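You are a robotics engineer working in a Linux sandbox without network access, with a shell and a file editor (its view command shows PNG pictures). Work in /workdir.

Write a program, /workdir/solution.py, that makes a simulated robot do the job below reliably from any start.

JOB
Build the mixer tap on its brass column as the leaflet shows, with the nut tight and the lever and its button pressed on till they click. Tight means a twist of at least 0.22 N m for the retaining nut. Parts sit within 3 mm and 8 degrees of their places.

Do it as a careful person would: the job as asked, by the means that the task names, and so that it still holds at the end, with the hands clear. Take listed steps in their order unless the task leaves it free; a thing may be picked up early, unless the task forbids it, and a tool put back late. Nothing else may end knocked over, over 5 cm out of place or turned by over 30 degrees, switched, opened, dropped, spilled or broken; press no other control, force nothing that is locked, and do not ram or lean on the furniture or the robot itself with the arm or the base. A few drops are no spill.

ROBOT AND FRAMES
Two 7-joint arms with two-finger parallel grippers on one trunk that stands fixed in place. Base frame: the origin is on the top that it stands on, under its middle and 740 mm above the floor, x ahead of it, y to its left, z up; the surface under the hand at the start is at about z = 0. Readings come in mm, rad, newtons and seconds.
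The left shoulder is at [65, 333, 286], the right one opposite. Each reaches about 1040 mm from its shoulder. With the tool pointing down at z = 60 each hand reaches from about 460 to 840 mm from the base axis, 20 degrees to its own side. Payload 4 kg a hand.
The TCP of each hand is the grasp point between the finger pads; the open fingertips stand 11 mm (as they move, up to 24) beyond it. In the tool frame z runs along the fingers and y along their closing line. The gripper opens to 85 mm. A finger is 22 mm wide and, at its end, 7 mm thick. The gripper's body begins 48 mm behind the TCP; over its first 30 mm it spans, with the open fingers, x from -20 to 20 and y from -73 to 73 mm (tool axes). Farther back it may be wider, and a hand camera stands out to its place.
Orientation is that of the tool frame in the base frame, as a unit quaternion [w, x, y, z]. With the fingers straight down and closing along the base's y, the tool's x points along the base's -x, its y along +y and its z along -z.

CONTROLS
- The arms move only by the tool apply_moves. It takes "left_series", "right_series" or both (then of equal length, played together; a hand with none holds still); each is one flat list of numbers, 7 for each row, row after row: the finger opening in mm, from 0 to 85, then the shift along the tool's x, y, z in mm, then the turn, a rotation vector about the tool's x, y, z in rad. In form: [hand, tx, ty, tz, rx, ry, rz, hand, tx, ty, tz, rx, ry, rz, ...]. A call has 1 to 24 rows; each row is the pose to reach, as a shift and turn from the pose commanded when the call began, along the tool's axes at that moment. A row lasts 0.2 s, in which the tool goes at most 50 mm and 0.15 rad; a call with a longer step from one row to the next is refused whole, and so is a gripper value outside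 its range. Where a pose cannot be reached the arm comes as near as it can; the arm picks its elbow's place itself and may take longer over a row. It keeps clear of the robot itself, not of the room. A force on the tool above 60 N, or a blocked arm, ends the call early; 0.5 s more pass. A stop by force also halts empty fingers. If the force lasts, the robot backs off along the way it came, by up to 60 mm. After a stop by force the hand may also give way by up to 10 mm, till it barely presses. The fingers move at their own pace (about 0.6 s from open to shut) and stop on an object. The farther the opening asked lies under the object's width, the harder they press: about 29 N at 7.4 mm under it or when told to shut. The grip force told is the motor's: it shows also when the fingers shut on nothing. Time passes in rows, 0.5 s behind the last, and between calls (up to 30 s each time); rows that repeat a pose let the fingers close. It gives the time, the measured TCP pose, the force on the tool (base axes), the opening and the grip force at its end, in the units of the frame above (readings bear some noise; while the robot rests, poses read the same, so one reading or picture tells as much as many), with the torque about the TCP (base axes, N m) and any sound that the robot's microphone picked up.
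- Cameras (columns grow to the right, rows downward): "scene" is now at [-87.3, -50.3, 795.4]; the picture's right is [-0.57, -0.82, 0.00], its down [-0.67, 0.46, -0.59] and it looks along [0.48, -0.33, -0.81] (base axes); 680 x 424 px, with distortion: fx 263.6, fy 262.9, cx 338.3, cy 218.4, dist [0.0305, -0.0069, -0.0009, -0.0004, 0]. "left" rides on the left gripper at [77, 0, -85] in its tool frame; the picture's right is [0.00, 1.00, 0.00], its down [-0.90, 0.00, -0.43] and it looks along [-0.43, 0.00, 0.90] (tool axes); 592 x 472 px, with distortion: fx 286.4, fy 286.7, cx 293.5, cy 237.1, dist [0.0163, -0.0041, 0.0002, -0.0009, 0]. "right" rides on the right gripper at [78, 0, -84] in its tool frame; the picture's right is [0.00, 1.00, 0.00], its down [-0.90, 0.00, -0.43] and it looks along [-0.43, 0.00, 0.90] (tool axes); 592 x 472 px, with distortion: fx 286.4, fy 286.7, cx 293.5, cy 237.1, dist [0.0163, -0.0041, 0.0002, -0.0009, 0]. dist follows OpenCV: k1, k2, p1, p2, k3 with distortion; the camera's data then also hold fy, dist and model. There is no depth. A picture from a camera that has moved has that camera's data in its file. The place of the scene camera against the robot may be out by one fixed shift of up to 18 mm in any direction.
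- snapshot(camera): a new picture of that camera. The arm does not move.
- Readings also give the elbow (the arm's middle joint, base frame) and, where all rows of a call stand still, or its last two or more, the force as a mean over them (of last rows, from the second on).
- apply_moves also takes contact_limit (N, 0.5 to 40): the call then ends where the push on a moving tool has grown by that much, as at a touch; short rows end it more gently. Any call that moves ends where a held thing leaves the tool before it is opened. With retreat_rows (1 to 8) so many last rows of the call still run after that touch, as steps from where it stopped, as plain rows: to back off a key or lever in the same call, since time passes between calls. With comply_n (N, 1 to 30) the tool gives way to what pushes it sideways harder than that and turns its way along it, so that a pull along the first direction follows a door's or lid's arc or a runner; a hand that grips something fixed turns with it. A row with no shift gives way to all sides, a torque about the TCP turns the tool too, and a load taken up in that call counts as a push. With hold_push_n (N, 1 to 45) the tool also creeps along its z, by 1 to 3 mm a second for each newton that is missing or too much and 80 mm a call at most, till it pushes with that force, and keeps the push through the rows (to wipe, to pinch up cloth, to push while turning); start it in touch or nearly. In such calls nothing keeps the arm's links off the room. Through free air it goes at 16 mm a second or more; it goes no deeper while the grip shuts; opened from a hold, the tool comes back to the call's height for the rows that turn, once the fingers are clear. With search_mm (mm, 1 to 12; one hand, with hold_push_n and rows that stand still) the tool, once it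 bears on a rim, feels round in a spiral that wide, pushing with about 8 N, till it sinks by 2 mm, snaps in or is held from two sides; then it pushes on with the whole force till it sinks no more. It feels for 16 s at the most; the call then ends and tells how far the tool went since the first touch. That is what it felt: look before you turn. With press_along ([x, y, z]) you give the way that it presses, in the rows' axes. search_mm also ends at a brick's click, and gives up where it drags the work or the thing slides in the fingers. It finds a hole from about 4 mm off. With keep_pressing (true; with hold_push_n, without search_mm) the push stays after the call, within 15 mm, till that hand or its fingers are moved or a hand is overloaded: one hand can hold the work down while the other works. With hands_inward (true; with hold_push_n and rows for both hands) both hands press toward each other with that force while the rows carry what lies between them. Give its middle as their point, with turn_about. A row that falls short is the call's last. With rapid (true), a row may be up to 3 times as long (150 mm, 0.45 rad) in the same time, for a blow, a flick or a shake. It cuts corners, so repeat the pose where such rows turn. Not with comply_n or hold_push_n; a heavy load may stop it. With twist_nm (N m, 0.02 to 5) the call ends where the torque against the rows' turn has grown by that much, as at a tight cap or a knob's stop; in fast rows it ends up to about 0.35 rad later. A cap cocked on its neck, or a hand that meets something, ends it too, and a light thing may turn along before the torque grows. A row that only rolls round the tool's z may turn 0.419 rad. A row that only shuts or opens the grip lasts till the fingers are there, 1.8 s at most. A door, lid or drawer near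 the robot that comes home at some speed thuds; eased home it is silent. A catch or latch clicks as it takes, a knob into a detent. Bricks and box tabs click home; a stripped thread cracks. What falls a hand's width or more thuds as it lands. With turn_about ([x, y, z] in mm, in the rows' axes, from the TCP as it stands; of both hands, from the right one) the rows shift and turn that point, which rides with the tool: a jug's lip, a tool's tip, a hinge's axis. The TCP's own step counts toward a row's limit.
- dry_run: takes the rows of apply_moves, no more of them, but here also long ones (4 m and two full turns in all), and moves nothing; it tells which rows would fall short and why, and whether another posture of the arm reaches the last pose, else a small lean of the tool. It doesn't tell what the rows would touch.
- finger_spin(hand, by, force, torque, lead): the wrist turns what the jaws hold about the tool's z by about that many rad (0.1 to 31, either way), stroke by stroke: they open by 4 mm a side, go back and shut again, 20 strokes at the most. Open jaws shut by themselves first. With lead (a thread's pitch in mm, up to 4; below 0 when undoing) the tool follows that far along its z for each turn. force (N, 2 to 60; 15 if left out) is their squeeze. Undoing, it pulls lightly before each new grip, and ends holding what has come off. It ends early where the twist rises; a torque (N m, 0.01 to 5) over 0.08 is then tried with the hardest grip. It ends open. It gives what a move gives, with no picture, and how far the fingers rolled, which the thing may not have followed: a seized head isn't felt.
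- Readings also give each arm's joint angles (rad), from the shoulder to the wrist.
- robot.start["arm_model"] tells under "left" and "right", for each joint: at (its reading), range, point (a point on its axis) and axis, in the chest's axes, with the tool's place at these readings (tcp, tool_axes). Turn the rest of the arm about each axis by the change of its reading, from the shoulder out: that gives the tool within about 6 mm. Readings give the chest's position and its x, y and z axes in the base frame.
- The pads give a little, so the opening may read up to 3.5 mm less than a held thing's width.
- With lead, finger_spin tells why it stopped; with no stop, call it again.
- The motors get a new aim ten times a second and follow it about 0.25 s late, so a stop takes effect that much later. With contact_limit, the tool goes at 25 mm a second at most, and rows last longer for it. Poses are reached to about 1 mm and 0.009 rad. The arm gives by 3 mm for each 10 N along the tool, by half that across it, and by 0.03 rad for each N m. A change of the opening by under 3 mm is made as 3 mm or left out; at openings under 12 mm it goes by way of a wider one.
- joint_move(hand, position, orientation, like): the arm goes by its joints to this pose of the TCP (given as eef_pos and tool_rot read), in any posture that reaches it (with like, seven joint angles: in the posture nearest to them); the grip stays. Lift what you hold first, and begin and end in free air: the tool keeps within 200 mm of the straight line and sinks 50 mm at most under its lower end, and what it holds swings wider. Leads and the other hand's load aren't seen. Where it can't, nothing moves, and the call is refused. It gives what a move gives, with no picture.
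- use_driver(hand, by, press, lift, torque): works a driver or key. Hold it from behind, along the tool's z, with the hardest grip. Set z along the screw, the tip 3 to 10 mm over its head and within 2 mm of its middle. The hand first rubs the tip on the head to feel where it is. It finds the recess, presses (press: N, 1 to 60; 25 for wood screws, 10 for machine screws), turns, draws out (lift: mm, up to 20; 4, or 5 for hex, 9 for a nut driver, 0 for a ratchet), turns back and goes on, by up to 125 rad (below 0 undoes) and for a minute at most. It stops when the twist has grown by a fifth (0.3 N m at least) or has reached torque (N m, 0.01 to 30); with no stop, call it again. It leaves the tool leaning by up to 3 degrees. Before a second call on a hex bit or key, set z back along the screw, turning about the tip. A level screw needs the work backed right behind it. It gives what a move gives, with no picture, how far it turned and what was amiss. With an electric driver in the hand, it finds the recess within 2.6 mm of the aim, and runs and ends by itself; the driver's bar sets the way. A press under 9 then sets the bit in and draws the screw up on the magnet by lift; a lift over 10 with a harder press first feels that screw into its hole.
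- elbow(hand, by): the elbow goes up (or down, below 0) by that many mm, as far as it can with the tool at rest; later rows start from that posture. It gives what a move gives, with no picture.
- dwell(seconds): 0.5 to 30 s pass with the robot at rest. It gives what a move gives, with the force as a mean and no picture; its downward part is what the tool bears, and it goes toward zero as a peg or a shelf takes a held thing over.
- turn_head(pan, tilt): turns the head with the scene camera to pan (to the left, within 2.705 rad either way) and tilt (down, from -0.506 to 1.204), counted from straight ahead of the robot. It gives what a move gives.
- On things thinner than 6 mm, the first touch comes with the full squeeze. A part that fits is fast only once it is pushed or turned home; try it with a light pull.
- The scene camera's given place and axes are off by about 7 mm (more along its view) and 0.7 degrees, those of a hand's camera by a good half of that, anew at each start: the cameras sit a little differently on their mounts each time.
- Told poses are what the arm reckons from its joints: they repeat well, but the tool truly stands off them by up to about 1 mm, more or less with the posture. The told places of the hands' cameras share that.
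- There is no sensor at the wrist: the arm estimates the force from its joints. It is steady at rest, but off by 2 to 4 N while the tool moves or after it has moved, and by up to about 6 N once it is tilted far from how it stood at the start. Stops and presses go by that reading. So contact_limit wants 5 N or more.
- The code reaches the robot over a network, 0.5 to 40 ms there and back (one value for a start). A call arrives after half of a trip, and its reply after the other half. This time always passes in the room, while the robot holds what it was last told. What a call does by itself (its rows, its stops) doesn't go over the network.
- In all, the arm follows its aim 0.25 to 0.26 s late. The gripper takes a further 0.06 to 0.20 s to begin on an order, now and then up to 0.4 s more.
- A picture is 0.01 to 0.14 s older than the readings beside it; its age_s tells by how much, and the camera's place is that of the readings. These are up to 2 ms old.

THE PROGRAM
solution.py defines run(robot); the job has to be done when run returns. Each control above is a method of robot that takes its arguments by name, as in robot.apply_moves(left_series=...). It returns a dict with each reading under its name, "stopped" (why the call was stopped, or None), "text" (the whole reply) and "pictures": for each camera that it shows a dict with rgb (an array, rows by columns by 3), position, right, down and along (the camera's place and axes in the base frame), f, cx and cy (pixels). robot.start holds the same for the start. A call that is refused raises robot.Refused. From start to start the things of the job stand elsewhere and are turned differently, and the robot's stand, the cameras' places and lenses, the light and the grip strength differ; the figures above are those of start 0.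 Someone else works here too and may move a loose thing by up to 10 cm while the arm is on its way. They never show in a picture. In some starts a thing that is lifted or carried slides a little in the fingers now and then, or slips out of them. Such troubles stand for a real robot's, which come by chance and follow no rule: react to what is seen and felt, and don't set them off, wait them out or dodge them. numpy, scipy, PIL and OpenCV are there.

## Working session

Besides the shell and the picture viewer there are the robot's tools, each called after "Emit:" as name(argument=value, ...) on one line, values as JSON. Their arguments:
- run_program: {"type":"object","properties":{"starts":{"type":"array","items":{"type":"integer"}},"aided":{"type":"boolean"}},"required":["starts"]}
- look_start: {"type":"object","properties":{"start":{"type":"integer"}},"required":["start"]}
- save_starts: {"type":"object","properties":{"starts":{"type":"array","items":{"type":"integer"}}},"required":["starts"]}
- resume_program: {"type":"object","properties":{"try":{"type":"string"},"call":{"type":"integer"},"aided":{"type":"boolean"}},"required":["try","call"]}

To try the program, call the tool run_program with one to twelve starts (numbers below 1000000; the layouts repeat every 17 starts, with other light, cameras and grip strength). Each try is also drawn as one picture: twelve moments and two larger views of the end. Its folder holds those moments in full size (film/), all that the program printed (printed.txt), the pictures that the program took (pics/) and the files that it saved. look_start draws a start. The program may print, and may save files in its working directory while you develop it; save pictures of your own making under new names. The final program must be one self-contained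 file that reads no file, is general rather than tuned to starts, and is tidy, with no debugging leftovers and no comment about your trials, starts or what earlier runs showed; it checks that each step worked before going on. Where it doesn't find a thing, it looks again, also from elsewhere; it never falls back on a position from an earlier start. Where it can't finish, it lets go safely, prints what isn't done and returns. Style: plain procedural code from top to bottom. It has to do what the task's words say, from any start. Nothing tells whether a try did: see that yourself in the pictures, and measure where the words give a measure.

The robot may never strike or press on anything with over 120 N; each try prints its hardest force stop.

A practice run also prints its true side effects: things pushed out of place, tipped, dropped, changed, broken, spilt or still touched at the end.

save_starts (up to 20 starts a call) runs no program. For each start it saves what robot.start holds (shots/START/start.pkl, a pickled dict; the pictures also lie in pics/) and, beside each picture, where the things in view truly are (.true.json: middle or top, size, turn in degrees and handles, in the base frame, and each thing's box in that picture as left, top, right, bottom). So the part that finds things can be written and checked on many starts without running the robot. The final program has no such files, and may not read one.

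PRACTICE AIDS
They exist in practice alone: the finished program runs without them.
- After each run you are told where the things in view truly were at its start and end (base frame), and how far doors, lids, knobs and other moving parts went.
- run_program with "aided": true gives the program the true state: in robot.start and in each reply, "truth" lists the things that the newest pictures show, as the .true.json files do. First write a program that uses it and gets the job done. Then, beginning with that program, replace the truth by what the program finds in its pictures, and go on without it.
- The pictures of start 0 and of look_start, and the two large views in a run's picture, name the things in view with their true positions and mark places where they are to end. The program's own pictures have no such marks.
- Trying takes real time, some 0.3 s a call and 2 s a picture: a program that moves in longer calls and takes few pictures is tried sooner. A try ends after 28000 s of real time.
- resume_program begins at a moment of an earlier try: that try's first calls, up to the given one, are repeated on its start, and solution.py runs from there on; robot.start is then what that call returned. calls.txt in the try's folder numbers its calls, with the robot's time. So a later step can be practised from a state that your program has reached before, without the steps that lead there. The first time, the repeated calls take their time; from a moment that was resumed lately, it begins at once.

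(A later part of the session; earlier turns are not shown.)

View /workdir/v/a.png

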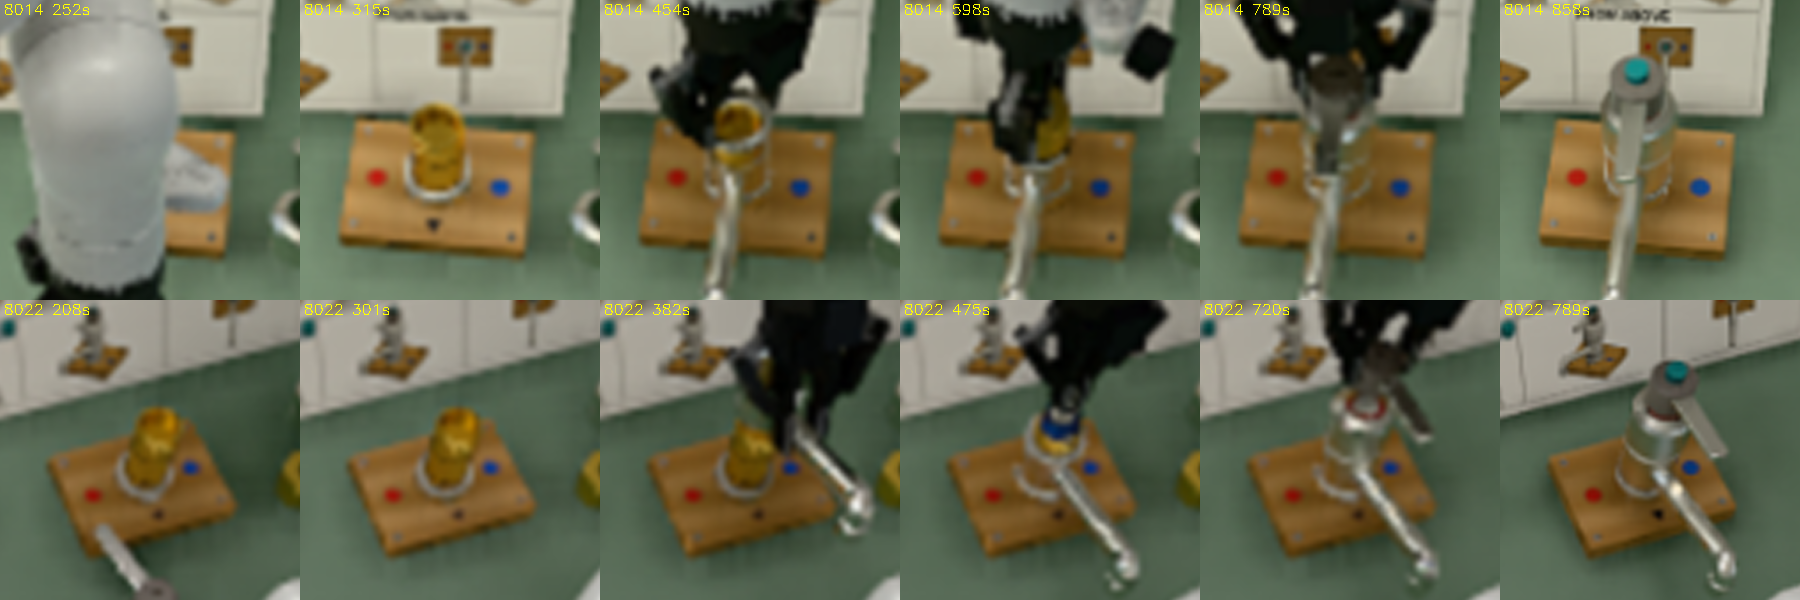

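View /workdir/v/b.png

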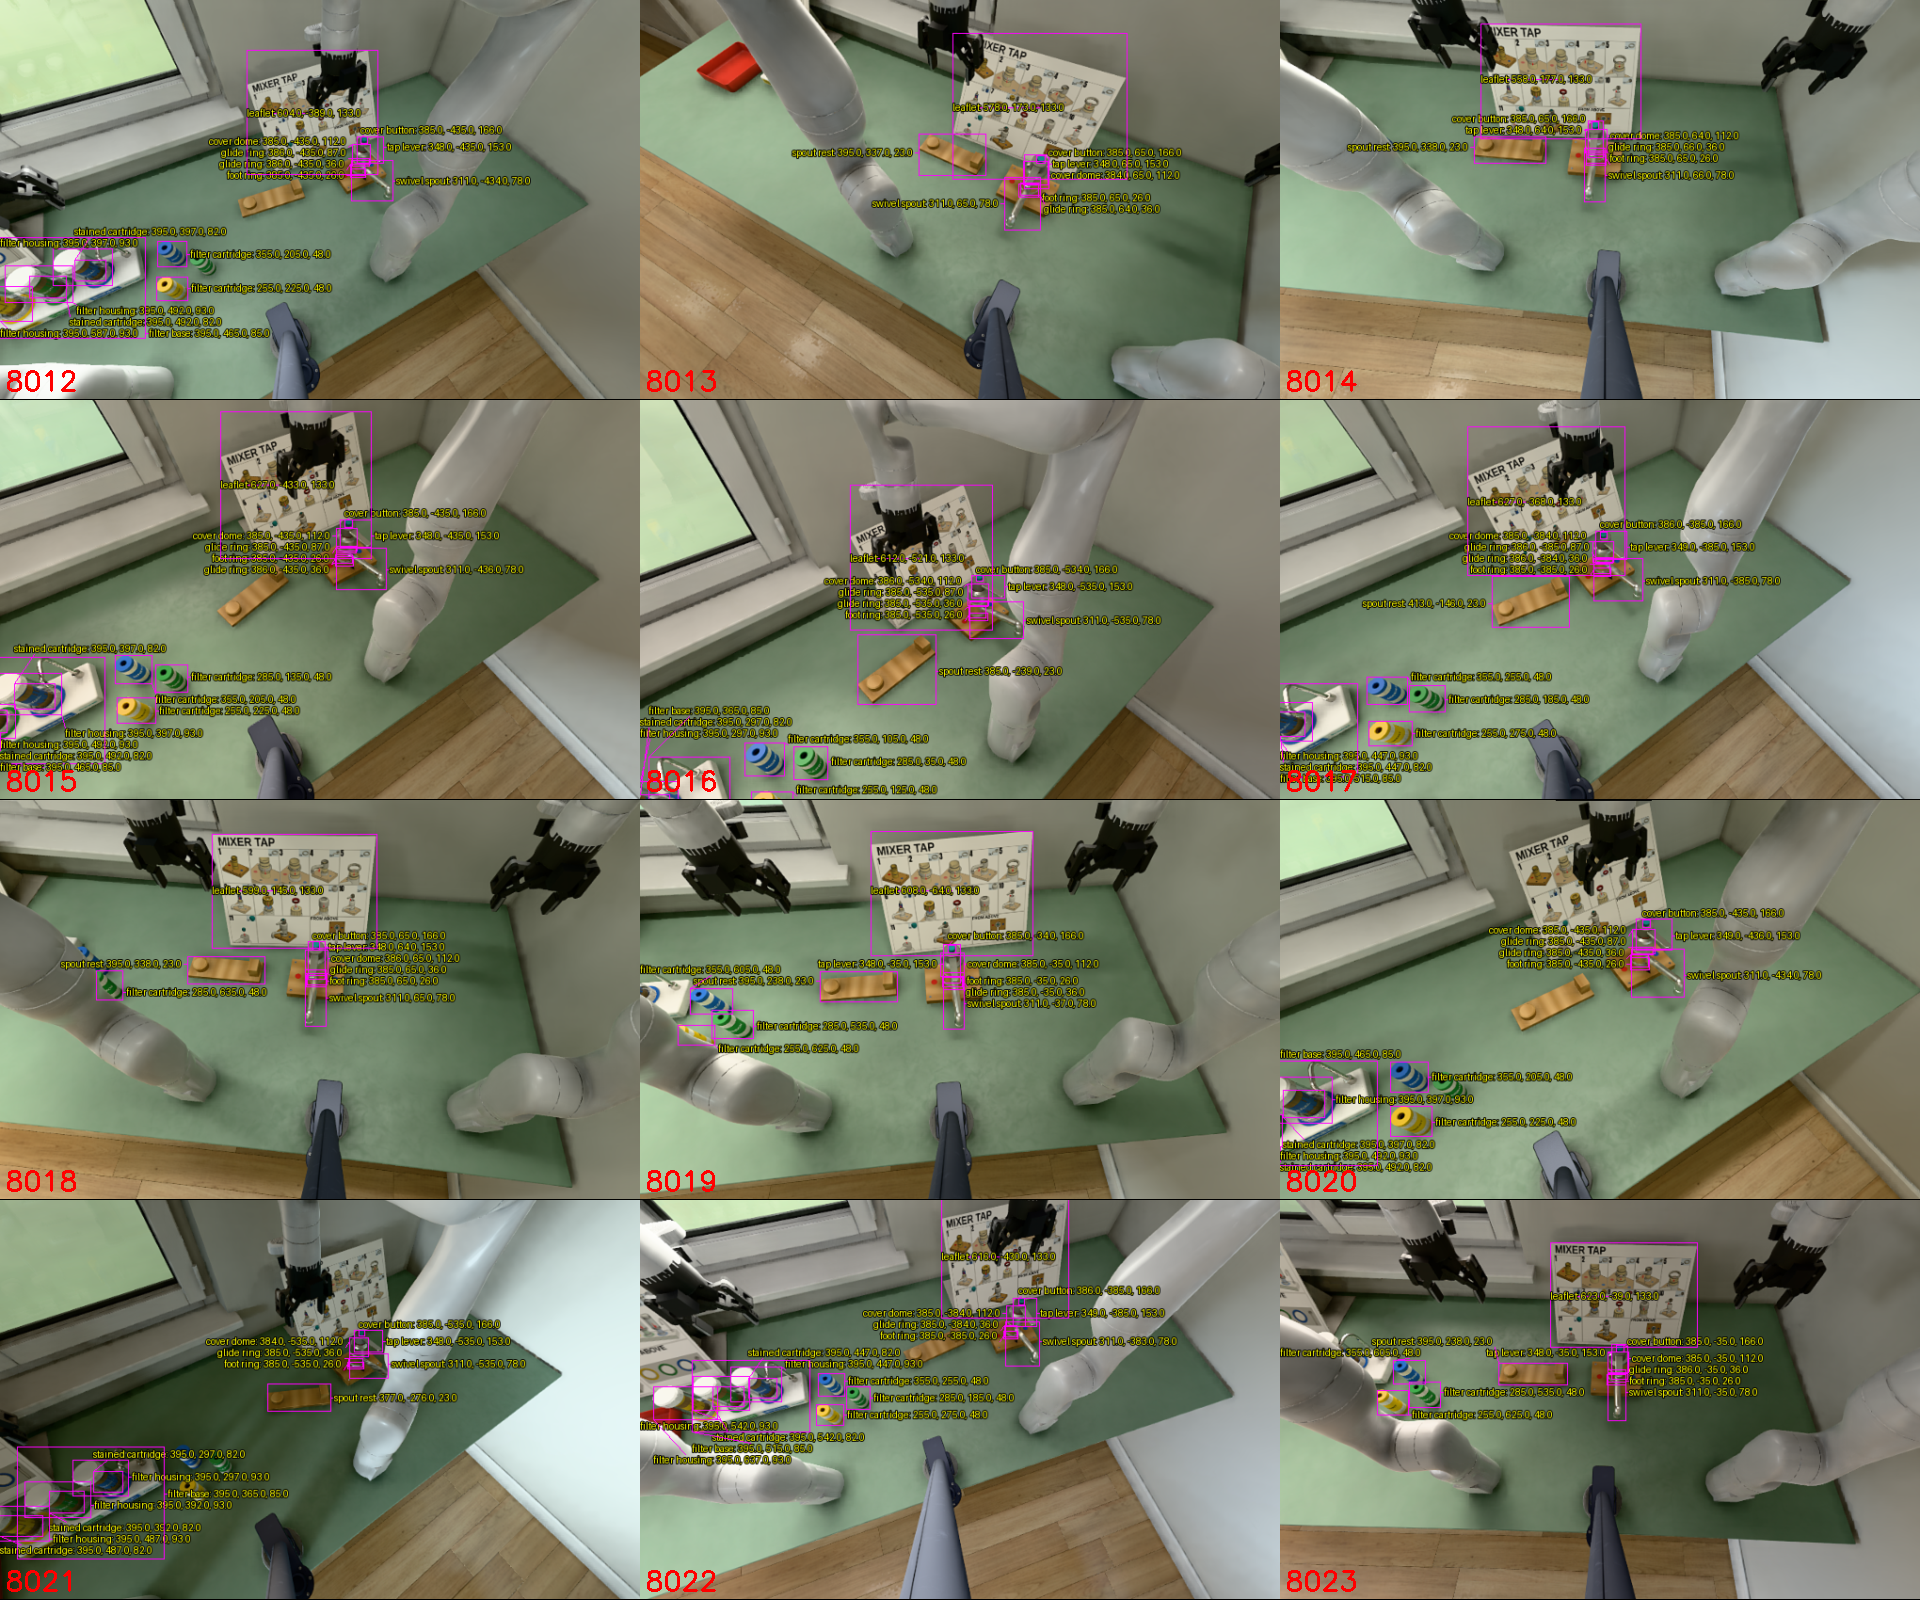

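```bash
cd /workdir; cmp solution.py runs/062_start8023/solution.py && cmp solution.py runs/061_start8000/solution.py && echo "tested file is the final one"; for k in "left the tool" "did not close\|finger met" "The tap is built" "Giving up"; do echo "$k: $(cat runs/06[12]_*/printed.txt | grep -c "$k") lines in $(grep -l "$k" runs/06[12]_*/printed.txt | wc -l) tries"; done
```

```text
tested file is the final one
left the tool: 9 lines in 6 tries
did not close\|finger met: 8 lines in 8 tries
The tap is built: 24 lines in 24 tries
Giving up: 0 lines in 0 tries
```

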